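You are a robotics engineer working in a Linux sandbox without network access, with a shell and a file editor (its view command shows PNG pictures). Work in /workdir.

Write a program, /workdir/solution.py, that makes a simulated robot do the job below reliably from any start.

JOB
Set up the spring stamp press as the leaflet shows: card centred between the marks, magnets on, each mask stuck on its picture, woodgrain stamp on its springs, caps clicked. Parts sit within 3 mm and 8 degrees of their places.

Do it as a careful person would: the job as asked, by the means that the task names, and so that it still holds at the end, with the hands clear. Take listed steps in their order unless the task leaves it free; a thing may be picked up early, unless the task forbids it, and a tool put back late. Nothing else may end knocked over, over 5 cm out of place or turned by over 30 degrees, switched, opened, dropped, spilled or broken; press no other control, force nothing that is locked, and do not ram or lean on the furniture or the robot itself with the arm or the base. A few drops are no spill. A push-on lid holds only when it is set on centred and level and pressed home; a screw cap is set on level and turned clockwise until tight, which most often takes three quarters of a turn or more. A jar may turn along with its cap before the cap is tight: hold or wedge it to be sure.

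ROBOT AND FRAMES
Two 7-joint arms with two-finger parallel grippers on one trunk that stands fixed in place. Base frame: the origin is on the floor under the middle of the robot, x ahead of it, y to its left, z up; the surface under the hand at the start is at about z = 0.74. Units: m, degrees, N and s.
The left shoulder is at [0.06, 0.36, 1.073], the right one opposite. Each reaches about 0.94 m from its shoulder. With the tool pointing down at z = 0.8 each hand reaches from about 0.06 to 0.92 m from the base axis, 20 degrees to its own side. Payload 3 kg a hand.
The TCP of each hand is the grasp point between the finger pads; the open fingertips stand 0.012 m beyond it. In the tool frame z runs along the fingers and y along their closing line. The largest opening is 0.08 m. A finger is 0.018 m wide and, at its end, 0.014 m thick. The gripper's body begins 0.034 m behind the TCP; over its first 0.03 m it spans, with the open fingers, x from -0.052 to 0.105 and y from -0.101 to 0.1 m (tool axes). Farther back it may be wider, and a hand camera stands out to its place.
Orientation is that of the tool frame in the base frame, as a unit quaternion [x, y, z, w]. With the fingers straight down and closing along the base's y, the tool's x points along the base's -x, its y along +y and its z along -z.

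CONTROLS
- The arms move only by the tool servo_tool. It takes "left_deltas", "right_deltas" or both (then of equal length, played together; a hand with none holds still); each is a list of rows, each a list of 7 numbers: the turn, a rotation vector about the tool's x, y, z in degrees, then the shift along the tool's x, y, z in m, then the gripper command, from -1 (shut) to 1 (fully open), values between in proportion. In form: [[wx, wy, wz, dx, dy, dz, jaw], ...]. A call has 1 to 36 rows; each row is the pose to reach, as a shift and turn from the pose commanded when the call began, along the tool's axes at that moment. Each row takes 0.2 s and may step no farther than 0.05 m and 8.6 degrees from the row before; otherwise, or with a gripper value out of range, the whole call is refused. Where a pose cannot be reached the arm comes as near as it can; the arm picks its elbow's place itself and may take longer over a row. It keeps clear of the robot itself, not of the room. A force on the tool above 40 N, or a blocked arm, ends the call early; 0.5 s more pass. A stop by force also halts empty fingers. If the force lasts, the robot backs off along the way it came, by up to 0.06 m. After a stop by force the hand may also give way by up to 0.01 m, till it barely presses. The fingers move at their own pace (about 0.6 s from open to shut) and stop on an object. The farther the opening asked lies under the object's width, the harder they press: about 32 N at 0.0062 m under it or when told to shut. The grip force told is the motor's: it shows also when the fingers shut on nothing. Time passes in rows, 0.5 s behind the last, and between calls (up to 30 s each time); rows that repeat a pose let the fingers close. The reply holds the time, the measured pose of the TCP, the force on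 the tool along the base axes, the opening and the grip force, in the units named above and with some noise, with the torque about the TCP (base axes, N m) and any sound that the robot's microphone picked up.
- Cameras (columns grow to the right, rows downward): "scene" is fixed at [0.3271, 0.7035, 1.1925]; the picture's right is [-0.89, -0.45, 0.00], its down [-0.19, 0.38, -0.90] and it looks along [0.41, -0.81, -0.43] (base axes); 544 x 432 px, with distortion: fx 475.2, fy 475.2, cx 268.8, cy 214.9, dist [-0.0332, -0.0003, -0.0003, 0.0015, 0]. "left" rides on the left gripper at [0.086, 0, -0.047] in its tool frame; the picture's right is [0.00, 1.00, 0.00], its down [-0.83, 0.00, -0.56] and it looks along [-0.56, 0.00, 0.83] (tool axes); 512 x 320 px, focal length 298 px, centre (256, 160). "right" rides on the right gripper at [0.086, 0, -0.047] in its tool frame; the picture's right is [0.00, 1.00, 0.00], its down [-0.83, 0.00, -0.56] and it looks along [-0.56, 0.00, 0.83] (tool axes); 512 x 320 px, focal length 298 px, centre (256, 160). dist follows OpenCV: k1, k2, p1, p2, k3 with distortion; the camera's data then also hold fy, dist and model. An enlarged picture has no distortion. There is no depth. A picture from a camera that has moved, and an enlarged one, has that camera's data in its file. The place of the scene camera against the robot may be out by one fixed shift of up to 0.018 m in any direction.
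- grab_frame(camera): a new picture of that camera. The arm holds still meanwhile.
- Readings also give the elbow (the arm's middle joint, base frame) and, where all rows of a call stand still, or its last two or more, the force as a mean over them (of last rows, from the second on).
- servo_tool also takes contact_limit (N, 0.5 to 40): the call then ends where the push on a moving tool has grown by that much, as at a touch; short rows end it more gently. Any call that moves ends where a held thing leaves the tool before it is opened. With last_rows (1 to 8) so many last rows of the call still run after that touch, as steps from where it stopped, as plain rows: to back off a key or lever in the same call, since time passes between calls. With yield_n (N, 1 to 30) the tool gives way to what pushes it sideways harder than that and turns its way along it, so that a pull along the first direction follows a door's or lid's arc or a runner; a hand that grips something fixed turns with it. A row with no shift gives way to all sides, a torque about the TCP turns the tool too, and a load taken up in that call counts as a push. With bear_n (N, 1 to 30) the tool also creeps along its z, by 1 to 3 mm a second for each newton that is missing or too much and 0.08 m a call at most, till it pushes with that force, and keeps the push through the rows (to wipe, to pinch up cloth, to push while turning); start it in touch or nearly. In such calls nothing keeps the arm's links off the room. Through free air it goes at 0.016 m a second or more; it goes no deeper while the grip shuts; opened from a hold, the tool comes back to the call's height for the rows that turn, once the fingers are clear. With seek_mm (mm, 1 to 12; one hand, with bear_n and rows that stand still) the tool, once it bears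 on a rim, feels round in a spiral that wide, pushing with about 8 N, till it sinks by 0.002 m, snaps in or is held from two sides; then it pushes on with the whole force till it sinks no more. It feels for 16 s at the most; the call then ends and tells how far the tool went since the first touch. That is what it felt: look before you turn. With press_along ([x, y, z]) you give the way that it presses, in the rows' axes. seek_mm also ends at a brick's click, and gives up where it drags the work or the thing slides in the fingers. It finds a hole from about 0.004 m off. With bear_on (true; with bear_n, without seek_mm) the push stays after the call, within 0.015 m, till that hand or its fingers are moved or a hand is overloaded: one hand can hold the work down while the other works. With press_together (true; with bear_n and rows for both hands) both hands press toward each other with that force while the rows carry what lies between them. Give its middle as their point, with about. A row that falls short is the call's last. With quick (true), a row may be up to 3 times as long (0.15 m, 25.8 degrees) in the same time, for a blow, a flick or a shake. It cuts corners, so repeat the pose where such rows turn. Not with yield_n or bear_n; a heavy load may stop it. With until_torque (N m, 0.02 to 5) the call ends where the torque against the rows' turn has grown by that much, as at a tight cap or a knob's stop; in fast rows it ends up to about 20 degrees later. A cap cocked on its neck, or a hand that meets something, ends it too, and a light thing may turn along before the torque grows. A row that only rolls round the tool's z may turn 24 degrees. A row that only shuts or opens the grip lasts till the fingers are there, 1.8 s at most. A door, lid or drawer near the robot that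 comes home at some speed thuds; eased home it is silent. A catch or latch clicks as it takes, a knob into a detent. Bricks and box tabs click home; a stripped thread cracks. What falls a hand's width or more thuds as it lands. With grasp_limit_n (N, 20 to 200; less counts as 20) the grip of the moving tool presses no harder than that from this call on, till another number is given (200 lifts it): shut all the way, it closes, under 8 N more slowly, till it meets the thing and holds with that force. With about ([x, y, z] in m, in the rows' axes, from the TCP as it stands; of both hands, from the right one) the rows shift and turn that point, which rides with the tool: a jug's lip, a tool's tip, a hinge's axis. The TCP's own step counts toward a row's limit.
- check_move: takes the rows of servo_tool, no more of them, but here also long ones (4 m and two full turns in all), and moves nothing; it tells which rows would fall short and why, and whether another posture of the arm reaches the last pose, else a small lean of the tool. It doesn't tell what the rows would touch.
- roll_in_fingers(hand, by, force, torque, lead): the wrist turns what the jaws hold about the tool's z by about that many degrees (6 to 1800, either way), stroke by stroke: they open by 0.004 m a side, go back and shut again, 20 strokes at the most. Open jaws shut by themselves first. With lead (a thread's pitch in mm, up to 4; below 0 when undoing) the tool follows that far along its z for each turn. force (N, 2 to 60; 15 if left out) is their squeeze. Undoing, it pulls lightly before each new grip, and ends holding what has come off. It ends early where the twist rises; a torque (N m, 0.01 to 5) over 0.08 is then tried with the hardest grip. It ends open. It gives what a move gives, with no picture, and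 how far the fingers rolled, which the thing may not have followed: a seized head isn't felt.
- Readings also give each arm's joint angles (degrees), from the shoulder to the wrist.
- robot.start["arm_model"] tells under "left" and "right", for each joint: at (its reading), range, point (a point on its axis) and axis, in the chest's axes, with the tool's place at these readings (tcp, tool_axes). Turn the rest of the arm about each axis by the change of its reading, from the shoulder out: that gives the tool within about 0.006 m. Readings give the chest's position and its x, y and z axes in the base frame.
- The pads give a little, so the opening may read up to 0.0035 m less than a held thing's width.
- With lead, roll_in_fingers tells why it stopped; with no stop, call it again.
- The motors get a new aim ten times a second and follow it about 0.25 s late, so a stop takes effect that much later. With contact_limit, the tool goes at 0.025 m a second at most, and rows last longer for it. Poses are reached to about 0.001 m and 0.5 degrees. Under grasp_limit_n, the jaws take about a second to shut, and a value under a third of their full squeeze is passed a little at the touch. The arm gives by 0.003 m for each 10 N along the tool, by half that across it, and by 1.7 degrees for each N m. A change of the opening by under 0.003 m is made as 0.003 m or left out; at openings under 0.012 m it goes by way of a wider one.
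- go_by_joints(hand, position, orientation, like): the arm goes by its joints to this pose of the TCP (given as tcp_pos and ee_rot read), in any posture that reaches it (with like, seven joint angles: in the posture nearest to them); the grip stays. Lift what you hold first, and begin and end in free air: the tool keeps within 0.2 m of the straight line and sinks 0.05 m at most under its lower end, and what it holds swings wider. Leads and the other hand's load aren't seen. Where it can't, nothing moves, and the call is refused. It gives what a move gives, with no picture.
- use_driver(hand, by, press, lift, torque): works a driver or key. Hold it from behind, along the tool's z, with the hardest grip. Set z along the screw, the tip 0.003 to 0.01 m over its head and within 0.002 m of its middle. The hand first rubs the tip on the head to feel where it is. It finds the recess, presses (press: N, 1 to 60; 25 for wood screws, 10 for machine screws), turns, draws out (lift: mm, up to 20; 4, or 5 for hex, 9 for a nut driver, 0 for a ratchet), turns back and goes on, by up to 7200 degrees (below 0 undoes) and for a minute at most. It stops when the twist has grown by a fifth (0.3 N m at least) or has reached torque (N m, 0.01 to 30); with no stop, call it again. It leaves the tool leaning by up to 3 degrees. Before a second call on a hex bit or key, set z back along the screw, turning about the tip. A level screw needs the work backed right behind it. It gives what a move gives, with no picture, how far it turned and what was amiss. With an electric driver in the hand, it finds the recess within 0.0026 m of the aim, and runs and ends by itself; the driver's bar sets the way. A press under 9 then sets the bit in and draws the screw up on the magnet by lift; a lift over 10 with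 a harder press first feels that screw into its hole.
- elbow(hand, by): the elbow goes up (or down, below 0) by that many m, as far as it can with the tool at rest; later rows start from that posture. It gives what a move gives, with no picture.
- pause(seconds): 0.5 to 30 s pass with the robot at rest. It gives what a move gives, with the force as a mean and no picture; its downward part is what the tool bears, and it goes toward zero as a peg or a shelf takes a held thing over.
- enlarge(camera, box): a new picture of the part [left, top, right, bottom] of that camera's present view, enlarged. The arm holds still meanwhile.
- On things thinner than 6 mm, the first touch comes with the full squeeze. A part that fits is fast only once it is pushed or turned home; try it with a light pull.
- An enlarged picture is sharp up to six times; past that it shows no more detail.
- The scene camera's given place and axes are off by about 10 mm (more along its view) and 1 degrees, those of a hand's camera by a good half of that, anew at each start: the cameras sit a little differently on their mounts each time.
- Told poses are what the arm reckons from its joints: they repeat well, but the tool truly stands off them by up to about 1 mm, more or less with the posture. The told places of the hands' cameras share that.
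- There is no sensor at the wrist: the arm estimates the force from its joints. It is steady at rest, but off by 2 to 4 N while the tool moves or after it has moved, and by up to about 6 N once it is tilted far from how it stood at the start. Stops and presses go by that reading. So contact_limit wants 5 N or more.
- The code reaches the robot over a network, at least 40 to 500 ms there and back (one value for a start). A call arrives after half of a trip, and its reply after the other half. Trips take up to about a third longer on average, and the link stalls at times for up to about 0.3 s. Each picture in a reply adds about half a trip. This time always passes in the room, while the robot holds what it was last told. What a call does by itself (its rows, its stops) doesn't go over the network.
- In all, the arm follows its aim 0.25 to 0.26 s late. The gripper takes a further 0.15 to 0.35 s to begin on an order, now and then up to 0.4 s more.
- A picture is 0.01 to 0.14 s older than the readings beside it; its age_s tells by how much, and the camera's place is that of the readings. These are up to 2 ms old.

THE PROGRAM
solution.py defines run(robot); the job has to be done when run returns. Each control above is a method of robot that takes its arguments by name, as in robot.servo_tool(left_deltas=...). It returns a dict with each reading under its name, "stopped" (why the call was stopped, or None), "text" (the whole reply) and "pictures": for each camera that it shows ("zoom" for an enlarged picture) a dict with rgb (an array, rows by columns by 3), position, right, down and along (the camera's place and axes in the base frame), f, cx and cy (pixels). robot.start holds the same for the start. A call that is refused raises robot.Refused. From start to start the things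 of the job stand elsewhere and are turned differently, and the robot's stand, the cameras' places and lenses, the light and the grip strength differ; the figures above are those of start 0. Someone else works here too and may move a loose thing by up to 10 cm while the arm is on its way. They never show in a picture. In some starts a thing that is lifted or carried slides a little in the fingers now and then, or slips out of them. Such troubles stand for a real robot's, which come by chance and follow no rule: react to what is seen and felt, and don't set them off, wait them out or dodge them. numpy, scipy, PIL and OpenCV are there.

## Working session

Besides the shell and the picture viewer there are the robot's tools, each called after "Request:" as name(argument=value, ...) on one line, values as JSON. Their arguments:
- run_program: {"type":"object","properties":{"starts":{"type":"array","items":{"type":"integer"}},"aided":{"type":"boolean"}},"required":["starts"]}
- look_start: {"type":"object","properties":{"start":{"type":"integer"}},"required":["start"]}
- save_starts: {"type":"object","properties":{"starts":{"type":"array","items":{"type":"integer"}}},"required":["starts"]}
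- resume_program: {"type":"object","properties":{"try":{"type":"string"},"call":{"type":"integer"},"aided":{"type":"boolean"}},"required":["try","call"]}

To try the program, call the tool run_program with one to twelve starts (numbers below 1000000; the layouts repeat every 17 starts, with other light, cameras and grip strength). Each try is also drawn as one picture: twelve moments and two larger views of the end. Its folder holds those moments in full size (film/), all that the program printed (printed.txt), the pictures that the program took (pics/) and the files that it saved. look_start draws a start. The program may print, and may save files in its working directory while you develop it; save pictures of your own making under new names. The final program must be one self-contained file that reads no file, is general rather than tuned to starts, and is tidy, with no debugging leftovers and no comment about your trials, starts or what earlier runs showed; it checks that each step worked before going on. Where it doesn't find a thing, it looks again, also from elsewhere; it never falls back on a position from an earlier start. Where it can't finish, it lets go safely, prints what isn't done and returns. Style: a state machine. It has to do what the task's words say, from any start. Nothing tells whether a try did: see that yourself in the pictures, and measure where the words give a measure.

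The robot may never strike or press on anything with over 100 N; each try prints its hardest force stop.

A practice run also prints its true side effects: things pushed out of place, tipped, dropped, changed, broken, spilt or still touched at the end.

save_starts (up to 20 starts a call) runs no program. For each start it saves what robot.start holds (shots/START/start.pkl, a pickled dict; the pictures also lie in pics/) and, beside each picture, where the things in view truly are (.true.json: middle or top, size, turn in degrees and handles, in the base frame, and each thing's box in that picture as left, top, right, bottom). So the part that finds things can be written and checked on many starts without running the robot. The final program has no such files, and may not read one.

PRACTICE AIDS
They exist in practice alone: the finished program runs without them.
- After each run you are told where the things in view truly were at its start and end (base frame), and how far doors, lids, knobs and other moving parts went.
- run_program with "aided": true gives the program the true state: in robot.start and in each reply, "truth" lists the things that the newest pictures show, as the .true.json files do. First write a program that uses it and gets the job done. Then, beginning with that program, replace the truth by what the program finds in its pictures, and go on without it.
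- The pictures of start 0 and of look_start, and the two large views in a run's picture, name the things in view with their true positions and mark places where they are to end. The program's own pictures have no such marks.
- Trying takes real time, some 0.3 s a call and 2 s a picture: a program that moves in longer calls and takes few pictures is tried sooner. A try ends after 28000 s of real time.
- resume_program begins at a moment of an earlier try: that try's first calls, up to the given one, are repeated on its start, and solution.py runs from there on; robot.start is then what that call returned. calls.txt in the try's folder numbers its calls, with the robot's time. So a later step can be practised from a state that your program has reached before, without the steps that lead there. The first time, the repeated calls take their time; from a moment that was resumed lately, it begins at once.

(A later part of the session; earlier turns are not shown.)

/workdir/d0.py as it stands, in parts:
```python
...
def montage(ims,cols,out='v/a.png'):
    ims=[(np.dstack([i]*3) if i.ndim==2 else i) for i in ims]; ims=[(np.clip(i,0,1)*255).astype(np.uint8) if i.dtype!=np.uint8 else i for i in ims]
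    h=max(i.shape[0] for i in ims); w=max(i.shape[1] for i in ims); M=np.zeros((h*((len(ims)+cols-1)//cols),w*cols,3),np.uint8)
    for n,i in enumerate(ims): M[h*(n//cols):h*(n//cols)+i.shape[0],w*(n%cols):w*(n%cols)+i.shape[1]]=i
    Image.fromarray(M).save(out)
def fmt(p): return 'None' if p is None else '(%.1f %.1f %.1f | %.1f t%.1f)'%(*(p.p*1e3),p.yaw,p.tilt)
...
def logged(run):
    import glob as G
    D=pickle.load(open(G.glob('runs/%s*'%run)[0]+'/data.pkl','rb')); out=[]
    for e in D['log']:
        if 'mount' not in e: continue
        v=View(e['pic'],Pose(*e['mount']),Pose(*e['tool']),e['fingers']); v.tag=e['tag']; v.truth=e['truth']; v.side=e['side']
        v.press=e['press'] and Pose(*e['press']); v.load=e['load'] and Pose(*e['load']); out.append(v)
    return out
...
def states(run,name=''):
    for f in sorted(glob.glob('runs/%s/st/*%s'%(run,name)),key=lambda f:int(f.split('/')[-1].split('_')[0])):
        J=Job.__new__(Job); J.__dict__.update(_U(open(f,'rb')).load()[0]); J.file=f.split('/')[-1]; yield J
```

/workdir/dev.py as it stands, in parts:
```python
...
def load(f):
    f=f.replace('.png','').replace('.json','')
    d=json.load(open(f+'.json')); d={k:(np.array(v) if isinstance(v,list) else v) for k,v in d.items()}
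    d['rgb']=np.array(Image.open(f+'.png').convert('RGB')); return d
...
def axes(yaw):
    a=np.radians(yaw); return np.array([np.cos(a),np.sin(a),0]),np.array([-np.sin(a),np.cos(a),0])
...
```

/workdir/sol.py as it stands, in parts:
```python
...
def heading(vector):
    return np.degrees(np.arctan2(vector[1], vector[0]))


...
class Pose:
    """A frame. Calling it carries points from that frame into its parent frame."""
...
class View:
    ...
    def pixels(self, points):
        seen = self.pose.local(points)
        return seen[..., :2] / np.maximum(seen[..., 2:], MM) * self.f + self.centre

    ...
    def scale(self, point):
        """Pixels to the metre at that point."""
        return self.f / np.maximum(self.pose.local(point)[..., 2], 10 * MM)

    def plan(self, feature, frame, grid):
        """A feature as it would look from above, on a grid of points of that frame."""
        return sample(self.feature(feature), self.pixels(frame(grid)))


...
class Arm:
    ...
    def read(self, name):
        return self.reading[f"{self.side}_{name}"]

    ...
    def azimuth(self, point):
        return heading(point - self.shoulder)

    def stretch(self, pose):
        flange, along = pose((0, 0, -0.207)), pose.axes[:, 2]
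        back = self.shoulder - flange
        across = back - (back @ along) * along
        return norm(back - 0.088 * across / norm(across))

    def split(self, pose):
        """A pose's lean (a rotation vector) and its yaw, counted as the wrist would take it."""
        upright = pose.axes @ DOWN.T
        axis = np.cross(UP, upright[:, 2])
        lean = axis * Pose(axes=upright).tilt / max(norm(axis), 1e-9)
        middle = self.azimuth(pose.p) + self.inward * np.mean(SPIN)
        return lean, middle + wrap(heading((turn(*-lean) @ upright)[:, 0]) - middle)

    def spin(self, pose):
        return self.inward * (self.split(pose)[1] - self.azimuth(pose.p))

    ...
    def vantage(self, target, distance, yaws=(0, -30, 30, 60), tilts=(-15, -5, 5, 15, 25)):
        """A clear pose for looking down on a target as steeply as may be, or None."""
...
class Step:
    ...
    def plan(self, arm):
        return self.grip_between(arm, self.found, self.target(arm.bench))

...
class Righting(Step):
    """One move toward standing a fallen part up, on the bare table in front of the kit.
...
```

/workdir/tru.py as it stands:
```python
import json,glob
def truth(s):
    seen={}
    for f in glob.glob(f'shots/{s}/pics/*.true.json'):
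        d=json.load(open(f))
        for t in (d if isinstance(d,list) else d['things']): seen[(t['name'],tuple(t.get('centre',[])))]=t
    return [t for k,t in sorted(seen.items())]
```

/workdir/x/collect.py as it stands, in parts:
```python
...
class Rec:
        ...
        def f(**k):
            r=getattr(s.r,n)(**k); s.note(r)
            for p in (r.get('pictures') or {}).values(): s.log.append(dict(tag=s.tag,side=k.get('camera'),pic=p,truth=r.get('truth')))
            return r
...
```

```bash
cd /workdir; for s in 41 44; do echo "# $s"; awk '/find:far cap/{p=1} p' runs/050_start$s/log.txt | sed 's/card (.*press/press/' | cut -c1-165; done
```

```text
# 41
 786 #399 find:far cap (628.2 -248.1 744.4 | 0.0 t0.0) ?
 798 #405   pick (627.4 -248.1 746.8 | 0.0 t0.0) ? op 0.017 hand yaw 15 tilt 10 
 800 #406     STOP stopped in row 4 (right hand): the held thing left the tool; the commanded pose is now the measured one
 800 #406 !! carry:far cap Trouble('the right arm was stopped: stopped in row 4 (right hand): the held thing left the tool; the commanded pose is now the measured on
 809 #412   check None None press (661.8 20.2 755.5 | -92.7 t0.0) -> find
 817 #418 find:far cap (628.2 -319.8 746.7 | 0.0 t0.0) ?
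 832 #424   pick (628.2 -319.8 747.1 | 0.0 t0.0) ? op 0.017 hand yaw 0 tilt 10 
 837 #426   held (-0.0 0.5 -3.8 | -0.1 t0.4) ? op 0.0166 conf (0.3 -0.7 0.0 | -0.2 t0.0) 0.95
 844 #428     feel short 10.9  [3.0, 0.6, 1.7]
 847 #429     feel short 18.9 snap [5.7, 4.0, 1.6]
 856 #435   check (0.1 -0.9 1.8 | -0.0 t0.0) ? press (661.6 19.7 755.5 | -92.8 t0.0) -> begin
 870 #444 find:near cap (576.7 -171.9 756.5 | -135.0 t90.0) ?
 887 #452     feel short 4.0  [0.9, 0.9, 0.0]
 889 #453     feel short 4.0  [0.7, 0.6, -0.3]
 889 #453 !! stand_up:near cap Trouble('the fingers met something on their way to the near cap')
 897 #459   check None None press (661.5 20.1 755.5 | -92.7 t0.0) -> find
 900 #462 find:near cap (582.2 -172.2 756.5 | -90.0 t90.0) ?
 927 #475     feel short 5.6  [0.6, 1.7, 0.0]
 930 #477 STAND (583.1 -169.4 748.5 | -61.1 t90.0) [-0.02 -1.   -0.  ]  -> find
 934 #480 find:near cap (439.5 -136.9 756.5 | -141.7 t90.0) ?
 944 #484     STOP stopped in row 1 (right hand): the arm was blocked (forearm on something outside); the commanded pose is now the measured one
 944 #484 !! stand_up:near cap Trouble('the right arm was stopped: stopped in row 1 (right hand): the arm was blocked (forearm on something outside); the commanded p
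 954 #491   check None None press (661.6 20.4 755.5 | -92.8 t0.0) -> find
 958 #494 find:near cap (437.5 -133.1 756.5 | -140.4 t90.0) ?
 967 #498     STOP stopped in row 1 (right hand): the arm was blocked (forearm on something outside); the commanded pose is now the measured one
 967 #498 !! stand_up:near cap Trouble('the right arm was stopped: stopped in row 1 (right hand): the arm was blocked (forearm on something outside); the commanded p
 978 #505   check None None press (661.6 20.5 755.5 | -92.8 t0.0) -> find
 982 #508 find:near cap (438.2 -135.7 756.5 | -142.2 t90.0) ?
 990 #512     STOP stopped in row 1 (right hand): the arm was blocked (forearm on something outside); the commanded pose is now the measured one
 990 #512 !! stand_up:near cap Trouble('the right arm was stopped: stopped in row 1 (right hand): the arm was blocked (forearm on something outside); the commanded p
1001 #519   check None None press (661.6 20.2 755.5 | -92.8 t0.0) -> find
1005 #522 find:near cap (439.3 -136.6 756.5 | -141.6 t90.0) ?
1014 #526     STOP stopped in row 1 (right hand): the arm was blocked (forearm on something outside); the commanded pose is now the measured one
1014 #526 !! stand_up:near cap Trouble('the right arm was stopped: stopped in row 1 (right hand): the arm was blocked (forearm on something outside); the commanded p
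1025 #533   check None None press (661.5 20.1 755.5 | -92.8 t0.0) -> finish
1029 #534 END real 2193 ['near cap'] 
# 44
 911 #455 find:far cap (786.1 -315.8 744.3 | 0.0 t0.0) ?
 924 #461   pick (784.9 -315.4 746.9 | 0.0 t0.0) ? op 0.0173 hand yaw -15 tilt 15 
 928 #462     STOP stopped in row 15 (right hand): the held thing left the tool; the commanded pose is now the measured one
 928 #462 !! carry:far cap Trouble('the right arm was stopped: stopped in row 15 (right hand): the held thing left the tool; the commanded pose is now the measured o
 938 #469   check None None press (665.0 37.4 755.3 | -89.2 t0.0) -> find
 941 #472 find:far cap (759.3 -71.6 756.3 | 135.0 t90.0) ?
 946 #475 STAND (752.7 -62.5 746.0 | 0.0 t0.0) [0. 0. 1.]  -> pick
 955 #477 !! pick:far cap Trouble('the far cap is no longer where it was')
 967 #484   check None None press (664.7 37.8 755.3 | -89.2 t0.0) -> find
 970 #487 find:far cap (752.5 -62.7 745.1 | 0.0 t0.0) ?
 978 #489 !! pick:far cap Trouble('the far cap is no longer where it was')
 990 #496   check None None press (664.7 37.8 755.3 | -89.2 t0.0) -> find
 992 #499 find:far cap (758.5 -70.8 756.3 | 180.0 t90.0) ?
 998 #502 STAND (752.7 -62.4 745.7 | 0.0 t0.0) [0. 0. 1.]  -> pick
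1007 #504 !! pick:far cap Trouble('the far cap is no longer where it was')
1018 #511   check None None press (664.8 37.5 755.3 | -89.2 t0.0) -> find
1022 #514 find:far cap (759.2 -71.8 756.3 | 135.0 t90.0) ?
1027 #517 STAND (752.7 -62.4 745.6 | 0.0 t0.0) [0. 0. 1.]  -> pick
1036 #519 !! pick:far cap Trouble('the far cap is no longer where it was')
1048 #526   check None None press (664.6 37.3 755.3 | -89.1 t0.0) -> finish
1052 #527 END real 1905 ['far cap', 'near cap'] 
```

```bash
cd /workdir; cat cost2.py; for s in 39 40 43 45 47; do echo "# $s"; python3 - $s <<'E'
import sys
L=[l.split() for l in open('runs/050_start%s/times.txt'%sys.argv[1])]
rows=[(int(l[0]),' '.join(l[1:-5]),l[-5],float(l[-3]),float(l[-1])) for l in L]
rows=[r for r in rows if r[2] not in('grab_frame','enlarge')]
out=[];tag=None
for r in rows[-42:]:
    if r[1]!=tag: tag=r[1]; out.append('\n %d %s:'%(r[0],tag))
    out.append('%.0f(%.0fs)'%(r[4]/max(r[3],.1),r[3]))
print(' '.join(out))
E
tail -5 runs/050_start$s/log.txt | cut -c1-150; done
```

```text
import sys,re
for s in sys.argv[2:]:
    o=[];last=None
    for l in open('runs/%s_start%s/times.txt'%(sys.argv[1],s)):
        m=re.match(r'(\d+) (.*) (\w+) (\S+) \+(\S+) real (\S+)',l); n,tag,call,c,dt,real=m.groups()
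        if float(dt)<.6 or not re.search('mask|spring|bar|cap',tag): continue
        r=float(real)/float(dt)
        if tag!=last: o.append('\n '*(tag.startswith('find'))+'%s#%s'%(tag.replace('check_card','cc').replace(' mask','')[:12] if tag.startswith('find') else tag.split(':')[0].replace('check_card','cc'),n))
        last=tag; o.append('.' if r<3.5 else '%.0f'%r)
    print('==',s,re.sub(r'(?<=\.) (?=\.)','',' '.join(o)))
# 39

 272 seat:small acorn mask: 17(2s) 7(3s) 8(3s) 1(3s) 1(3s) 2(3s) 1(3s) 1(1s) 1(2s) 
 281 check_card:small acorn mask: 1(4s) 
 283 check:small acorn mask: 1(2s) 
 285 find:large acorn mask: 1(4s) 
 288 pick:large acorn mask: 1(4s) 1(2s) 1(3s) 1(2s) 1(2s) 
 294 carry:large acorn mask: 1(4s) 
 296 seat:large acorn mask: 1(2s) 1(1s) 1(5s) 2(2s) 14(2s) 29(1s) 28(3s) 30(3s) 14(3s) 1(3s) 24(3s) 38(3s) 33(3s) 34(3s) 42(3s) 41(1s) 34(1s) 34(1s) 34(3s) 34(3s) 39(3s) 34(3s) 38(3s) 42(3s)
 622 #304     feel short 5.9  [0.7, -0.3, 0.6]
 645 #314     feel short 0.9  [0.4, -0.2, 0.1]
 648 #315     feel short 6.1  [0.7, 0.0, 0.0]
 659 #319 GUARD
 659 #319 END real 3016 ['large acorn mask', 'far spring', 'near spring', 'stamp bar', 'far cap', 'near cap'] 
# 40

 248 seat:birch mask: 1(1s) 1(1s) 
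 250 check_card:birch mask: 1(2s) 
 252 check:birch mask: 1(2s) 
 254 find:small acorn mask: 1(2s) 1(2s) 1(3s) 1(3s) 1(2s) 1(2s) 2(3s) 1(3s) 
 274 pick:small acorn mask: 1(5s) 1(1s) 1(3s) 2(1s) 1(1s) 
 280 carry:small acorn mask: 1(5s) 
 282 seat:small acorn mask: 1(1s) 1(1s) 1(4s) 2(2s) 29(2s) 78(1s) 71(3s) 77(1s) 63(2s) 72(2s) 57(2s) 49(2s) 57(2s) 46(2s) 59(2s) 49(2s) 42(1s) 40(1s) 60(1s) 47(2s) 55(2s) 56(2s) 59(2s) 55(2s)
 467 #291     feel short 6.1  [-0.8, 1.5, 1.6]
 486 #301     feel short 0.3  [0.3, 1.5, 0.1]
 488 #302     feel short 6.1  [0.6, 1.2, 0.7]
 495 #305 GUARD
 495 #305 END real 3096 ['small acorn mask', 'large acorn mask', 'far spring', 'near spring', 'stamp bar', 'far cap', 'near cap'] 
# 43

 384 check_card:small acorn mask: 1(3s) 
 386 check:small acorn mask: 1(2s) 
 388 find:large acorn mask: 1(3s) 
 391 pick:large acorn mask: 1(5s) 1(1s) 1(1s) 1(3s) 1(1s) 1(1s) 
 398 carry:large acorn mask: 1(4s) 
 400 seat:large acorn mask: 1(1s) 1(4s) 2(2s) 2(2s) 1(1s) 1(3s) 1(1s) 1(2s) 1(2s) 1(2s) 1(2s) 1(2s) 1(2s) 1(2s) 2(2s) 1(1s) 1(1s) 
 417 check_card:large acorn mask: 1(2s) 
 419 check:large acorn mask: 1(2s) 
 421 begin:far spring: 1(6s) 1(3s) 
 424 find:far spring: 1(3s) 
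 427 pick:far spring: 1(5s) 1(1s) 1(1s) 1(2s) 1(1s) 1(1s) 
 434 carry:far spring: 2(4s) 
 436 seat:far spring: 1(1s) 1(1s) 1(5s)
 720 #426 find:far spring (712.6 -400.1 744.2 | 0.0 t0.0) ?
 732 #433   pick (711.0 -400.6 747.3 | 0.0 t0.0) ? op 0.0133 hand yaw 30 tilt 10 
 736 #435   held (0.3 0.1 0.3 | 0.1 t0.2) ? op 0.0133 conf (-0.1 -0.4 0.0 | 0.0 t0.0) 1.00
 743 #438 GUARD
 743 #438 END real 3005 ['far spring', 'near spring', 'stamp bar', 'far cap', 'near cap'] 
# 45

 285 check_card:birch mask: 1(2s) 
 287 check:birch mask: 1(2s) 
 289 find:small acorn mask: 1(4s) 0(3s) 1(3s) 0(3s) 
 302 pick:small acorn mask: 0(6s) 1(2s) 1(3s) 1(2s) 1(1s) 
 308 carry:small acorn mask: 1(3s) 
 310 seat:small acorn mask: 1(2s) 1(4s) 1(2s) 13(2s) 29(1s) 28(1s) 25(2s) 18(2s) 1(3s) 1(3s) 1(3s) 1(3s) 1(3s) 1(3s) 1(1s) 1(1s) 
 326 check_card:small acorn mask: 1(3s) 
 328 centre:small acorn mask: 1(4s) 1(2s) 1(2s) 2(1s) 14(3s) 41(1s) 51(2s) 
 336 check_card:small acorn mask: 61(3s) 
 338 check:small acorn mask: 64(2s) 
 340 find:large acorn mask: 47(3s) 55(3s) 
 345 pick:large acorn mask: 55(6s) 52(2s)
 628 #331     feel short 6.1  [-2.8, -1.6, 1.7]
 641 #339   check (-0.5 0.4 0.0 | 2.6 t0.0) ? card (-0.3 0.7 1.0 | 0.9 t0.0) press (684.3 -53.5 755.7 | -89.2 t0.0) -> begin
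 647 #344 find:large acorn mask (766.2 164.2 747.7 | -101.4 t0.0) ?
 655 #347 GUARD
 655 #347 END real 3102 ['large acorn mask', 'far spring', 'near spring', 'stamp bar', 'far cap', 'near cap'] 
# 47

 246 seat:birch mask: 2(1s) 3(1s) 2(4s) 2(2s) 5(2s) 1(1s) 1(1s) 1(2s) 1(2s) 2(2s) 1(2s) 1(2s) 1(2s) 1(2s) 1(2s) 1(1s) 1(1s) 
 263 check_card:birch mask: 1(2s) 
 265 check:birch mask: 1(2s) 
 267 find:small acorn mask: 1(3s) 
 270 pick:small acorn mask: 1(3s) 1(1s) 1(3s) 2(1s) 1(1s) 
 276 carry:small acorn mask: 1(3s) 
 278 seat:small acorn mask: 1(1s) 2(4s) 2(2s) 49(2s) 106(1s) 89(3s) 101(2s) 81(2s) 82(2s) 81(2s) 69(2s) 72(2s) 66(2s) 86(2s) 94(1s) 74(1s)
 459 #279     feel short 2.6  [-1.1, 2.1, 8.7]
 469 #284     feel short 0.3  [1.4, 0.1, 1.3]
 471 #285     feel short 6.1  [-0.6, 0.6, 2.7]
 488 #293 GUARD
 488 #293 END real 3076 ['small acorn mask', 'large acorn mask', 'far spring', 'near spring', 'stamp bar', 'far cap', 'near cap'] 
```

```bash
cd /workdir; for s in 39 40 41 42 43 44 45 46 47 48 49 50; do echo "# $s $(grep -o 'card ([^)]*)' runs/050_start$s/log.txt | sed 's/card (//; s/ 1.0 | / /; s/ t0.0)//' | uniq | tr '\n' ';' | cut -c1-230)"; done; for s in 40 45 47; do echo "# $s"; awk '/find:small acorn/{p=1} p' runs/050_start$s/log.txt | cut -c1-150 | head -9; done
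```

```text
# 39 620.2 275.5 766.0 | -84.3;-0.7 7.0 4.5;1.6 0.6 0.2;-1.5 -0.5 0.1;-0.3 -0.2 0.0;-0.4 -0.2 -0.0;-0.5 -0.2 -0.0;-1.1 -0.5 0.2;-0.3 -0.6 0.3;-0.7 -0.9 0.3;-0.4 -1.0 0.4;
# 40 522.6 168.8 765.7 | -94.3;1.0 6.2 4.7;0.1 0.5 0.5;0.0 0.6 0.4;-0.1 0.6 0.4;0.1 0.5 0.4;-0.5 0.3 0.2;-0.4 0.2 0.2;
# 41 535.1 228.3 763.7 | -68.9;0.9 6.9 5.3;-0.3 0.9 1.5;-0.8 0.4 -0.3;-0.8 0.3 -0.3;-0.7 0.3 -0.2;-0.7 0.2 -0.3;-0.1 -0.2 -0.2;-0.3 -0.5 -0.2;-0.4 -0.5 -0.2;-0.5 -0.5 -0.3;-0.4 -0.6 -0.3;-0.4 -0.5 -0.3;-0.5 -0.4 -0.3;-0.4 -0.4 -0.3;-0.
# 42 667.8 230.1 766.0 | -98.4;-0.2 6.1 4.8;0.7 1.1 0.1;-1.5 0.4 0.3;-1.3 0.0 -0.1;-0.9 0.7 -0.1;-1.2 0.6 -0.1;-1.0 0.5 -0.1;-1.1 0.2 -0.2;-1.1 0.0 -0.2;-1.0 0.1 -0.1;-1.0 -0.1 -0.2;-1.3 -0.1 -0.2;
# 43 591.6 106.2 765.1 | -81.7;2.1 7.7 5.0;-1.4 -0.7 0.9;1.2 0.5 0.1;1.3 0.3 0.1;0.6 -0.7 0.1;0.8 -0.6 -0.0;0.7 -0.6 0.0;0.6 -0.7 0.1;0.4 -0.9 0.2;-0.9 -1.2 0.8;0.1 -1.2 0.9;-0.1 -1.3 0.9;-0.1 -1.4 1.0;-0.0 -1.3 1.0;
# 44 656.1 213.1 765.6 | -105.5;1.1 8.9 6.6;1.5 0.7 1.6;-1.1 0.8 0.1;-0.3 0.2 -0.0;-0.4 0.3 -0.0;-0.5 0.3 -0.0;0.1 -0.3 -0.2;-0.2 -0.6 -0.4;-0.0 -0.8 -0.4;0.0 -1.8 -0.2;0.2 -2.3 -0.4;-0.1 -2.3 -0.5;0.0 -2.3 -0.5;-0.0 -2.1 -0.5;0.0 -2.1
# 45 562.3 101.3 763.8 | -89.4;-0.3 6.0 5.2;1.4 0.8 1.4;-1.8 -0.6 -0.2;1.8 0.8 -0.2;1.1 -0.8 0.2;1.1 -0.7 0.1;0.6 2.2 0.2;-0.6 0.2 -0.1;-0.5 0.2 -0.2;-1.0 -0.3 0.2;-0.7 -1.0 0.1;-1.2 -1.6 0.5;-1.8 -2.0 0.8;-0.3 0.7 0.9;
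# 46 539.5 236.0 765.1 | -103.7;1.1 7.0 6.1;-0.6 0.3 1.4;-1.6 0.8 0.1;0.7 0.2 0.3;0.7 0.3 0.2;0.6 0.2 0.2;1.1 -0.6 -0.0;0.9 -1.0 -0.1;0.8 -1.5 0.1;0.8 -1.4 0.1;0.6 -1.8 0.4;0.5 -1.9 0.4;0.4 -1.9 0.3;0.5 -1.9 0.3;0.4 -1.8 0.3;0.5 -1.8 0
# 47 608.4 216.3 764.8 | -100.4;-1.7 2.7 3.2;-0.7 0.7 0.5;-1.4 -0.8 0.2;0.5 0.2 0.2;0.5 0.1 0.2;0.6 0.1 0.2;0.6 0.1 0.3;0.5 -0.3 0.2;0.8 -0.1 0.1;
# 48 507.0 163.9 763.9 | -75.0;1.0 4.6 4.6;-1.5 1.1 0.8;-0.1 0.1 -0.1;-0.2 0.1 -0.2;-0.3 -0.1 -0.0;0.1 -0.2 0.1;0.1 -0.2 0.2;0.1 -0.3 0.2;-0.0 -0.3 0.2;-0.1 -0.3 0.2;-0.0 -0.2 0.2;-0.1 -0.2 0.2;0.0 -0.2 0.2;
# 49 552.2 234.7 765.3 | -90.2;-0.9 3.5 4.7;0.5 0.9 0.1;-0.5 0.4 0.1;-0.7 0.4 0.0;-0.8 0.5 0.0;-0.2 -0.2 -0.3;0.3 0.0 -0.1;-0.0 -0.6 0.0;0.1 -0.8 0.1;-0.0 -0.9 0.1;-0.2 -0.8 0.1;-0.1 -0.9 0.1;-0.1 -0.7 0.1;-0.2 -0.8 0.1;-0.1 -0.8 0.1;
# 50 569.2 263.7 764.6 | -82.3;2.0 7.9 6.2;-0.5 -0.4 0.8;-0.6 -0.3 0.8;-0.7 -0.3 0.8;-0.5 -0.7 0.8;0.5 -0.6 1.0;0.3 -1.0 1.1;0.4 -0.9 1.1;0.2 -0.9 1.0;0.3 -0.9 1.0;0.3 -0.8 1.0;0.2 -0.7 1.0;
# 40
 432 #273 find:small acorn mask (656.9 101.1 748.0 | 128.6 t0.0) ?
 444 #279   pick (657.1 100.6 747.0 | 128.7 t0.0) ? op 0.0116 hand yaw -142 tilt -0 
 448 #281   held (0.2 0.5 -0.0 | 0.2 t0.1) ? op 0.0116 conf (-0.1 -0.3 0.0 | 0.3 t0.0) 0.93
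 455 #284     feel short 3.2  [-0.7, -0.3, 5.9]
 465 #290     feel short 0.8  [-0.8, 0.7, 0.8]
 467 #291     feel short 6.1  [-0.8, 1.5, 1.6]
 486 #301     feel short 0.3  [0.3, 1.5, 0.1]
 488 #302     feel short 6.1  [0.6, 1.2, 0.7]
 495 #305 GUARD
# 45
 565 #301 find:small acorn mask (767.5 104.0 747.7 | -76.6 t0.0) ?
 578 #307   pick (767.6 103.5 746.7 | -75.2 t0.0) ? op 0.0006 hand yaw -76 tilt 5 
 581 #309   held (-0.0 -0.2 -0.3 | 0.3 t0.2) ? op 0.0006 conf (-0.1 0.0 0.0 | -0.0 t0.0) 1.00
 587 #311     feel short 2.9  [-3.2, -0.6, 2.5]
 596 #316     feel short 1.0  [-1.8, -1.4, 0.6]
 598 #317     feel short 5.7  [-1.7, -0.2, 0.1]
 620 #327   card (-1.8 -2.0 1.0 | 0.8 t0.0) press (684.4 -53.5 755.7 | -89.2 t0.0) -> centre
 628 #331     feel short 6.1  [-2.8, -1.6, 1.7]
 641 #339   check (-0.5 0.4 0.0 | 2.6 t0.0) ? card (-0.3 0.7 1.0 | 0.9 t0.0) press (684.3 -53.5 755.7 | -89.2 t0.0) -> begin
# 47
 440 #269 find:small acorn mask (802.7 206.3 748.2 | -155.3 t0.0) ?
 450 #275   pick (803.3 206.0 747.0 | -155.8 t0.0) ? op 0.0116 hand yaw -66 tilt -0 
 454 #277   held (0.2 0.1 -0.4 | -0.2 t0.1) ? op 0.0116 conf (0.3 0.2 0.0 | 0.2 t0.0) 0.96
 459 #279     feel short 2.6  [-1.1, 2.1, 8.7]
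 469 #284     feel short 0.3  [1.4, 0.1, 1.3]
 471 #285     feel short 6.1  [-0.6, 0.6, 2.7]
 488 #293 GUARD
 488 #293 END real 3076 ['small acorn mask', 'large acorn mask', 'far spring', 'near spring', 'stamp bar', 'far cap', 'near cap'] 
```

```bash
cd /workdir; cat > t68.py <<'E'
import glob,re
for d in sorted(glob.glob('runs/04[5-8]_*')+glob.glob('runs/050_*')):
    L=[re.match(r'(\d+) (.*) (\w+) (\S+) \+(\S+) real (\S+)',l).groups() for l in open(d+'/times.txt')]
    R=[(int(n),tag,float(real)/max(float(dt),.1),float(dt)) for n,tag,call,c,dt,real in L if call=='servo_tool']
    log=open(d+'/log.txt').read().split('\n')
    # jumps from calm to heavy
    for i in range(2,len(R)-1):
        if 'mask' in R[i][1] or any(k in R[i][1] for k in('spring','bar','cap')):
            if R[i-2][2]<4 and R[i-1][2]<R[i][2] and min(R[i][2],R[i+1][2])>42:
                n=R[i][0]; prev=[l for l in log if re.search(r'#(\d+)',l) and int(re.search(r'#(\d+)',l).group(1))<=n]
                pk=[l for l in prev if ' pick ' in l][-1]; fs=[l for l in prev if 'feel short' in l][-1]
                k=[j for j in range(i,0,-1) if R[j][1]!=R[i][1]][0]
                print(d[5:],R[i][1],'call',i-k,[round(r[2]) for r in R[i-2:i+3]],pk[pk.index('op'):],fs[fs.index('feel'):])
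E
python3 t68.py; echo; for d in runs/04[78]_* runs/050_*; do awk '/find:small acorn/{p=1} p&&/ pick /{sub(/.*op /,""); printf "%s |", $0} p&&/feel short/{sub(/.*short /,""); print; exit}' $d/log.txt | sed "s/^/${d#runs/} /"; done
```

```text
045_start16 seat:small acorn mask call 6 [2, 35, 86, 83, 104] op 0.0115 hand yaw 0 tilt 0  feel short 3.1  [-2.4, 2.9, 6.5]
047_start16 seat:small acorn mask call 6 [3, 24, 57, 44, 32] op 0.0002 hand yaw -93 tilt 5  feel short 3.9  [-0.6, 2.0, 1.1]
047_start33 seat:large acorn mask call 5 [2, 14, 53, 55, 40] op 0.0112 hand yaw -24 tilt -15  feel short 2.4  [-1.4, -0.2, 5.7]
048_start12 centre:large acorn mask call 6 [1, 7, 52, 104, 99] op 0.0003 hand yaw -120 tilt 20  feel short 6.3  [-0.3, -0.1, 2.1]
050_start40 seat:small acorn mask call 6 [2, 29, 78, 71, 77] op 0.0116 hand yaw -142 tilt -0  feel short 3.2  [-0.7, -0.3, 5.9]
050_start47 seat:small acorn mask call 4 [2, 2, 49, 106, 89] op 0.0116 hand yaw -66 tilt -0  feel short 2.6  [-1.1, 2.1, 8.7]
050_start47 seat:small acorn mask call 5 [2, 49, 106, 89, 101] op 0.0116 hand yaw -66 tilt -0  feel short 2.6  [-1.1, 2.1, 8.7]

047_start11 0.0008 hand yaw -75 tilt 5  |3.0  [-3.0, 1.5, 6.8]
047_start14 0.0006 hand yaw -97 tilt 5  |2.2  [0.0, 0.4, 3.2]
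047_start16 0.0002 hand yaw -93 tilt 5  |3.9  [-0.6, 2.0, 1.1]
047_start22 0.0006 hand yaw -69 tilt 5  |4.1  [0.7, 0.2, 1.4]
047_start26 0.0007 hand yaw -85 tilt 5  |3.4  [-1.9, 1.9, 5.1]
047_start28 0.0007 hand yaw -77 tilt 5  |3.9  [0.5, 0.4, 6.3]
047_start33 0.0007 hand yaw -88 tilt 5  |3.1  [0.1, 0.4, 2.9]
047_start5 0.0005 hand yaw -69 tilt 5  |4.2  [-0.3, -0.5, -0.4]
048_start1 0.0006 hand yaw -83 tilt 5  |3.3  [0.5, 0.5, 1.7]
048_start12 0.0007 hand yaw -86 tilt 5  |3.7  [-1.2, -0.4, 1.4]
048_start15 0.0117 hand yaw -82 tilt -0  |2.8  [0.5, 1.5, -0.2]
048_start3 0.0007 hand yaw -85 tilt 5  |3.1  [-1.6, 0.7, -0.9]
048_start4 0.0115 hand yaw 7 tilt 0  |3.4  [-0.2, 0.7, 6.6]
048_start7 0.0115 hand yaw -8 tilt -5  |048_start9 0.0006 hand yaw -86 tilt 5  |3.8  [0.1, 0.3, 2.5]
050_start39 0.0008 hand yaw -73 tilt 5  |3.7  [0.8, 1.7, 0.1]
050_start40 0.0116 hand yaw -142 tilt -0  |3.2  [-0.7, -0.3, 5.9]
050_start41 0.0004 hand yaw -96 tilt 5  |4.0  [-0.3, 0.9, -0.6]
050_start42 0.0003 hand yaw -85 tilt 5  |3.6  [2.2, -0.4, 1.2]
050_start43 0.0005 hand yaw -83 tilt 5  |3.6  [-0.1, -0.1, 1.0]
050_start44 0.0003 hand yaw -78 tilt 5  |4.2  [0.5, -0.1, 0.5]
050_start45 0.0006 hand yaw -76 tilt 5  |2.9  [-3.2, -0.6, 2.5]
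050_start46 0.0004 hand yaw -82 tilt 5  |3.6  [0.3, -0.2, 0.5]
050_start47 0.0116 hand yaw -66 tilt -0  |2.6  [-1.1, 2.1, 8.7]
050_start48 0.0006 hand yaw -87 tilt 5  |3.4  [0.4, 0.0, 1.8]
050_start49 0.0116 hand yaw -81 tilt 0  |4.1  [-0.9, -1.2, 2.0]
050_start50 0.0007 hand yaw -86 tilt 5  |3.2  [1.9, 0.4, 2.7]
```

```bash
cd /workdir; cat > t69.py <<'E'
from d0 import *
V=logged('050_start44'); W=[v for v in V if v.tag in('find:far cap','stand_up:far cap','pick:far cap')]
print([(i,v.tag[:5],tuple(v.size)) for i,v in enumerate(W)][:16])
p=Pose(np.array([.755,-.064,.749]))
ims=[]
for v in W[3:11]:
    im=(v.rgb*255).astype(np.uint8); c=v.pixels(p.p); k=v.scale(p.p); h=int(.03*k)
    im=cv2.getRectSubPix(im,(2*h,2*h),tuple(map(float,c))); ims.append(cv2.resize(im,(250,250),interpolation=cv2.INTER_CUBIC))
montage(ims,4)
E
python3 t69.py; sed -n '/^class Round/,/^class Mask/p' src/40_things.py; grep -n "def is_fallen" -A6 -r src
```

```text
[(0, 'find:', (np.int64(512), np.int64(320))), (1, 'find:', (np.int64(512), np.int64(320))), (2, 'pick:', (np.int64(512), np.int64(320))), (3, 'find:', (np.int64(512), np.int64(320))), (4, 'find:', (np.int64(512), np.int64(320))), (5, 'stand', (np.int64(512), np.int64(320))), (6, 'stand', (np.int64(512), np.int64(320))), (7, 'pick:', (np.int64(512), np.int64(320))), (8, 'find:', (np.int64(512), np.int64(320))), (9, 'find:', (np.int64(512), np.int64(320))), (10, 'pick:', (np.int64(512), np.int64(320))), (11, 'find:', (np.int64(512), np.int64(320))), (12, 'find:', (np.int64(512), np.int64(320))), (13, 'stand', (np.int64(512), np.int64(320))), (14, 'stand', (np.int64(512), np.int64(320))), (15, 'pick:', (np.int64(512), np.int64(320)))]
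class Round(Thing):
    """A small round part; its origin is the middle of its foot."""

    symmetries = [level((0, 0, 0), yaw) for yaw in range(0, 360, 15)]

    def __init__(self, name, cue, edges, profile):
        self.name, self.cue, self.edges = name, cue, edges
        self.solid = lathe(*profile)
        self.radius, self.height = np.max(profile, axis=0)
        self.middle = mm(0, 0, self.height / 2)
        self.bulk = wall(ring(self.radius, self.height, count=12), self.height)
        self.bounds = mm((-10, -10, 0), (10, 10, self.height))

    def model(self, view, pose):
        return [(silhouette(view, pose, self.solid, 4 * MM), *self.edges)]

    def is_lying(self, pose):
        return 45 < pose.tilt < 135

    def ground(self, pose):
        """The height of what it rests on in that pose."""
        return pose(self.middle)[2] - (self.radius * MM if self.is_lying(pose) else self.middle[2])

    def stances(self, view, guess, reaches, within):
        """Fits of it where a view shows a guess: standing, and lying every way round."""
        pixel, ground = view.pixels(guess(self.middle)), self.ground(guess)
        centred = Pose(-self.middle)
        standing = level(view.at_height(pixel, ground + self.middle[2])) * centred
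        yield fit([view], self.model, standing, "xy", reaches, within)
        middle = view.at_height(pixel, ground + self.radius * MM)
        for yaw in range(0, 360, 45):
            lying = Pose(middle, turn(z=yaw) @ turn(y=90)) * centred
            pose, share = fit([view], self.model, lying, "yzX", (6, *reaches), within)
            yield pose, share - 0.05

    def hunches(self, view, ground):
        """Where a view shows patches of its colour and about its size, the likeliest first."""
        full = 2 * self.radius * self.height
        found = patches(view, self.cue, ground + self.middle[2], 0.9 * self.radius)
        return ranked([(level(point - self.middle), -abs(np.log(area / full / 0.85)))
                       for point, area in found], -0.75)

    def guesses(self, view, ground):
        found = []
        for hunch in self.hunches(view, ground):
            fits = self.stances(view, hunch, (5, 3, 2), 1)
            standing = next(fits)
            found.append(standing if standing[1] > 0.6 else max(fits, key=score))
        return ranked(found, 0.6)

    def settle(self, view, guess):
        standing, *lying = self.stances(view, guess, (5, 3), 0.7)
        best = [standing, *sorted(lying, key=score)[-3:]]
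        return max((self.refine([view], pose) for pose, _ in best),
                   key=lambda result: result[1] - 0.12 * is_fallen(result[0]))

    def refine(self, views, pose):
        """The height of a lying part can be told only from two sides."""
        free = "xyz" if not self.is_lying(pose) else "xyzX" if len(views) > 1 else "yzX"
        return fit(views, self.model, pose, free, (3, 2, 1.5))

    def verify(self, view, target):
        return fit([view], self.model, target, "xy", (4, 3, 2, 1.5))


class Spring(Round):
    sure = 0.6
    PITCH = 4.2     # mm

    def model(self, view, pose):
        """Close by, a lying spring is mostly gaps, so it is traced with them filled in."""
        if not self.is_lying(pose) or view.scale(pose.p) < 2.5 / MM:
            return super().model(view, pose)
        rim = silhouette(view, pose, self.solid * (0.9, 0.9, 1), 4 * MM)
        return [(rim, view.filled(self.cue, pose.p), "edge", 0.04, 3)]

    def stripes(self, view, pose):
        """How clearly a view shows its coils along it."""
        along = np.arange(3, 29, 0.25)
        facing = pose * level((0, 0, 0), heading(pose.local(view.pose.p)))
        light = np.log(view.plan("white", facing, box([5.5], [0], along)[None])[0] + 0.05)
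        waves = np.hanning(len(along)) * np.exp(2j * np.pi * along / self.PITCH)
        return 4 * abs(np.mean(waves * (light - light.mean())))

    def refine(self, views, pose):
        """A standing spring is tried at three heights, since a fit can catch on the wrong coil."""
        refine = super().refine
        if self.is_lying(pose):
            pose, share = refine(views, pose)
            return pose, share if self.stripes(views[0], pose) > 0.2 else 0.0
        return max((refine(views, pose.shifted(UP * turns * self.PITCH * MM))
                    for turns in (0, -1, 1)), key=score)

    def held_model(self, view, pose):
        """Too little of it shows between the fingers; its post will centre it."""
        return []

    def verify(self, view, target):
        """Its coils must show to both sides of the post, in the lower half and in the upper."""
        facing = level(target.p, heading(view.pose.p - target.p))
        flanks = [box([0], side * np.linspace(4.8, 6.3, 4), np.arange(foot, foot + 13, 0.5))
                  for side in (-1, 1) for foot in (2, 17)]
        return target, ramp(view.plan(self.cue, facing, np.array(flanks)).mean(1).min(), 0, 0.3)


class Magnet(Round):
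    """The foot of its knob is of no use for measuring: it is mirrored in the disc below."""

    DISC = pieces(ring(9.2, 5), 3 * MM)

    def model(self, view, pose):
        knob = silhouette(view, pose, self.solid, 3 * MM)
        disc = self.DISC[~hidden(view, pose, self.DISC, self.solid, MM)]
        return [(knob[knob[..., 2].min(1) > 7 * MM], *self.edges), (disc, "colour", "change")]

    def held_model(self, view, pose):
        """The near rim of the disc, where the red of the knob's mirror image ends."""
        facing = level((0, 0, 0), heading(pose.local(view.pose.p)))
        return [(facing(pieces(ring(9, 5)[[2, 1, 0, -2, -3]], 0.7 * MM)), *self.edges)]


class Cap(Round):
    FLIP = Pose(mm(0, 0, 18), turn(y=180))

    def settle(self, view, guess):
        """Also tells its ends apart: the foot is the one with the bore."""
        pose, share = super().settle(view, guess)
        facing = pose if pose.local(view.pose.p)[2] > self.middle[2] else pose * self.FLIP
        bore, face = (view.plan("dark", facing, ring(radius, 18)[:, None]).mean()
                      for radius in (2.5, 6))
        return facing * self.FLIP if bore - face > 0.15 else facing, share

    def verify(self, view, target):
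        return fit([view], self.model, target, "xyz", (4, 3, 2, 1.5))


class Mask(Thing):
src/20_geometry.py:62:def is_fallen(pose):
src/20_geometry.py-63-    return pose.tilt > 45
src/20_geometry.py-64-
src/20_geometry.py-65-
src/20_geometry.py-66-def box(xs, ys, zs):
src/20_geometry.py-67-    return mm(*itertools.product(xs, ys, zs))
src/20_geometry.py-68-
```

View /workdir/v/a.png

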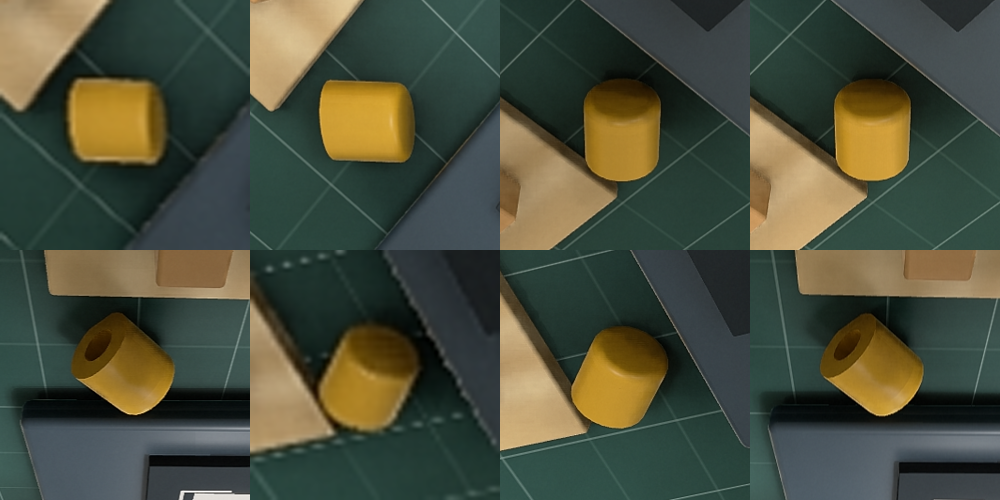

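```bash
cd /workdir; awk '$1>=476 && $1<=487' runs/050_start41/joints.txt | sed 's/|.*|/|/' | cut -c1-150; awk '$1>=478 && $1<=486' runs/050_start41/calls.txt | cut -c1-200 | head -12; cat > t70.py <<'E'
from d0 import *
Js=[J for J in states('050_start41','stand_up')]
for J in Js[:3]:
    a=J.arm; st=J.steps[0]; print(J.file,fmt(st.found),st.found.axes[:,2].round(2),fmt(a.pose))
    found=st.found; along = a.inward * (heading(found.axes[:, 2]) - a.azimuth(found.p))
    p=a.vantage(found.p,.2,yaws=(along,along+180),tilts=(5,15)); print('  along',along,fmt(p),p and (a.spin(p),a.stretch(p)))
    m=Righting(st); r=m.plan(a); print('  plan',r and (fmt(r[1]),a.split(r[1]),a.stretch(r[1]),fmt(m.putting),a.stretch(m.putting)))
E
python3 t70.py; grep -h "forearm\|blocked" runs/04[5-9]*/log.txt | cut -c1-110 | sort | uniq | head
```

```text
476 stand_up:near cap | [0.2291, -0.247, 1.3278] [34.8, 24.0, -2.6, 147.4, 7.7, 8.7, -5.7]
477 stand_up:near cap | [0.1961, -0.2681, 1.3548] [36.7, 15.6, -5.0, 149.7, 5.7, 14.9, -4.0]
478 find:near cap | [0.1339, -0.3101, 1.3871] [38.8, 1.3, -5.5, 140.1, -12.9, 50.5, -33.1]
481 stand_up:near cap | [0.1241, -0.323, 1.391] [36.4, -1.5, -6.1, 157.4, -1.1, 19.3, 5.0]
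484 stand_up:near cap | [0.185, -0.436, 1.365] [114.5, -22.0, -92.3, 153.8, -49.4, 29.3, 38.9]
485 recover:near cap | [0.1851, -0.4369, 1.365] [114.2, -22.0, -91.9, 153.9, -49.3, 29.4, 38.9]
486 recover:near cap | [0.1382, -0.346, 1.3899] [100.7, -4.5, -72.8, 157.1, -13.6, 19.9, 13.8]
487 recover:near cap | [0.1328, -0.4011, 1.389] [89.3, -13.9, -63.4, 156.0, -27.6, 28.1, 23.7]
478 933.6 s servo_tool
479 934.0 s grab_frame
480 934.8 s enlarge
481 938.5 s servo_tool
482 938.9 s enlarge
483 939.6 s enlarge
484 943.5 s servo_tool
485 944.9 s pause
486 946.7 s elbow
444_stand_up (576.7 -171.9 756.5 | -135.0 t90.0) [-0. -1.  0.] (479.1 -201.8 911.9 | -159.2 t165.0)
  along -110.20023805416334 (578.0 -200.3 875.4 | -90.2 t175.0) (np.float64(72.67979176121162), np.float64(0.44890101356332585))
  plan ('(576.6 -180.9 762.5 | 179.8 t180.0)', (array([0., 0., 0.]), np.float64(-0.18742989815447686)), np.float64(0.47018095981998037), '(431.7 -139.9 754.5 | 120.6 t180.0)', np.float64(0.3614246830943498))
462_stand_up (582.2 -172.2 756.5 | -90.0 t90.0) [-0.02 -1.    0.  ] (583.3 -173.9 920.4 | -115.0 t165.1)
  along -111.14088424537974 (582.9 -200.7 875.4 | -91.4 t175.0) (np.float64(71.69995069798904), np.float64(0.45319503236325676))
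  plan ('(581.9 -183.2 762.5 | -91.4 t180.0)', (array([0., 0., 0.]), np.float64(88.64416222080504)), np.float64(0.4743000690758798), '(429.9 -140.9 754.5 | -149.4 t180.0)', np.float64(0.35952264905920267))
480_stand_up (439.5 -136.9 756.5 | -141.7 t90.0) [-0.9  -0.44 -0.  ] (440.0 -138.5 919.8 | -104.3 t165.0)
  along -184.25498939495773 (414.6 -150.8 875.4 | -153.8 t175.0) (np.float64(-4.34693752125316), np.float64(0.30590707305676496))
  plan ('(426.7 -143.1 765.3 | -153.8 t148.0)', (array([ 14.1318, -28.7105,   0.    ]), np.float64(26.20726451818898)), np.float64(0.3004654086264232), '(435.4 -137.6 757.1 | -149.4 t133.0)', np.float64(0.5389850362963579))
 345 #201     STOP stopped in row 1 (right hand): the arm was blocked (forearm on something outside); the comm
 345 #201 !! stand_up:near spring Trouble('the right arm was stopped: stopped in row 1 (right hand): the arm w
 347 #203     STOP stopped in row 2 (right hand): the arm was blocked (forearm on something outside); the comm
 347 #203 !! recover:near spring Trouble('the right arm was stopped: stopped in row 2 (right hand): the arm wa
 349 #205     STOP stopped in row 2 (right hand): the arm was blocked (forearm on something outside); the comm
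 349 #205 !! recover:near spring Trouble('the right arm was stopped: stopped in row 2 (right hand): the arm wa
 352 #207     STOP stopped in row 2 (right hand): the arm was blocked (forearm on something outside); the comm
 352 #207 !! recover:near spring Trouble('the right arm was stopped: stopped in row 2 (right hand): the arm wa
 354 #209     STOP stopped in row 2 (right hand): the arm was blocked (forearm on something outside); the comm
 354 #209 !! recover:near spring Trouble('the right arm was stopped: stopped in row 2 (right hand): the arm wa
```

View /workdir/runs/050_start41/film.png

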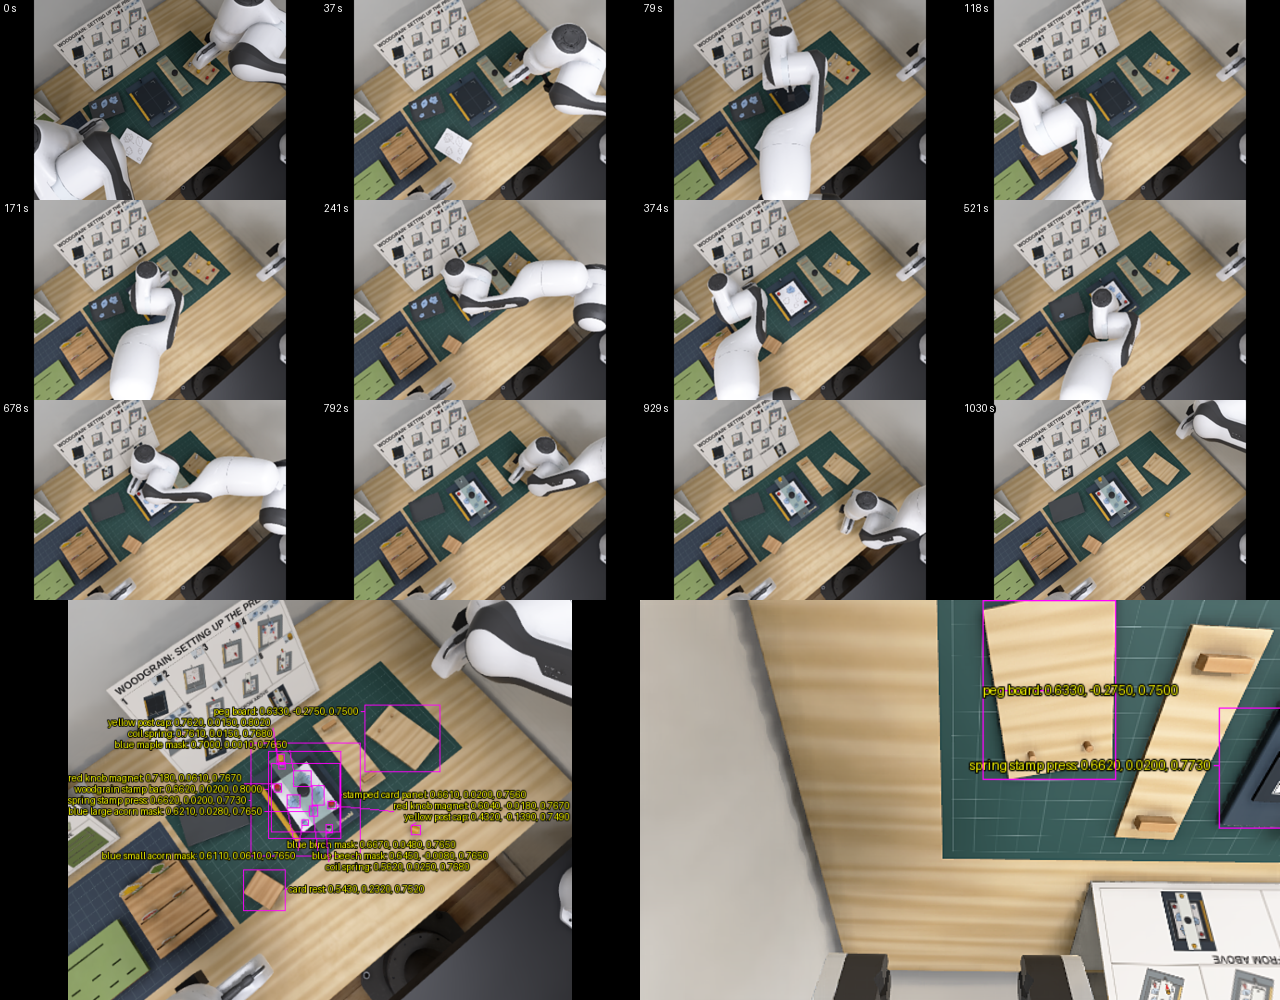

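```bash
cd /workdir; python3 - <<'E'
import glob,re,numpy as np
for d in sorted(glob.glob('runs/04[1-8]_*')):
    L=open(d+'/log.txt').read().split('\n')
    J={}
    try:
        for l in open(d+'/joints.txt'):
            p=l.split('|'); J[int(l.split()[0])]=(l.split()[1],eval(p[2].replace('] [','],[')))
    except: pass
    last=0
    for l in L:
        m=re.search(r'#(\d+)',l)
        if not m: continue
        n=int(m.group(1))
        if 'find:' in l and '!!' not in l: last=n; pos=l
        if 'STAND' in l or '!! stand_up' in l:
            x,y=[float(v) for v in re.search(r'\((\S+) (\S+)',pos).groups()]
            Q=[J[k][1] for k in range(last,n+1) if k in J]
            if x<500 and Q:
                q=np.array([q[1] for q in Q]); e=np.array([q[0] for q in Q])
                print(d[5:],x,y,'d%.0f'%np.hypot(x-60,y+360),'elbow y min %.2f'%e[:,1].min(),'q3 %.0f'%abs(q[:,2]).max(),'q4 %.0f'%q[:,3].max(),'q6 %.0f..%.0f'%(q[:,5].min(),q[:,5].max()),l[10:60] if '!!' in l else l[-8:])
E
python3 -c "
import pickle;s=pickle.load(open('/workdir/shots/0/start.pkl','rb'));print(s['arm_model']['right']['range'])"
```

```text
047_start0 442.8 -113.4 d455 elbow y min -0.43 q3 76 q4 155 q6 16..28 !! stand_up:near spring Trouble('the right arm was
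047_start10 447.8 -111.9 d460 elbow y min -0.31 q3 64 q4 155 q6 19..91  -> find
047_start2 458.9 -168.1 d443 elbow y min -0.34 q3 52 q4 159 q6 15..37  -> find
047_start2 459.3 -52.8 d504 elbow y min -0.25 q3 52 q4 148 q6 8..95  -> find
048_start0 414.8 -129.5 d423 elbow y min -0.31 q3 124 q4 161 q6 14..95  -> find
048_start2 467.3 -64.9 d503 elbow y min -0.29 q3 21 q4 148 q6 20..24  -> find
048_start2 485.7 -35.7 d535 elbow y min -0.29 q3 7 q4 147 q6 -33..92  -> find
048_start2 483.0 -43.5 d528 elbow y min -0.29 q3 6 q4 144 q6 23..23  -> pick
048_start2 482.5 -40.9 d529 elbow y min -0.29 q3 32 q4 146 q6 -33..92  -> find
[[-164.0, 164.0], [-99.0, 99.0], [-164.0, 164.0], [6.0, 174.0], [-164.0, 164.0], [-33.0, 179.0], [-209.0, 119.0]]
```

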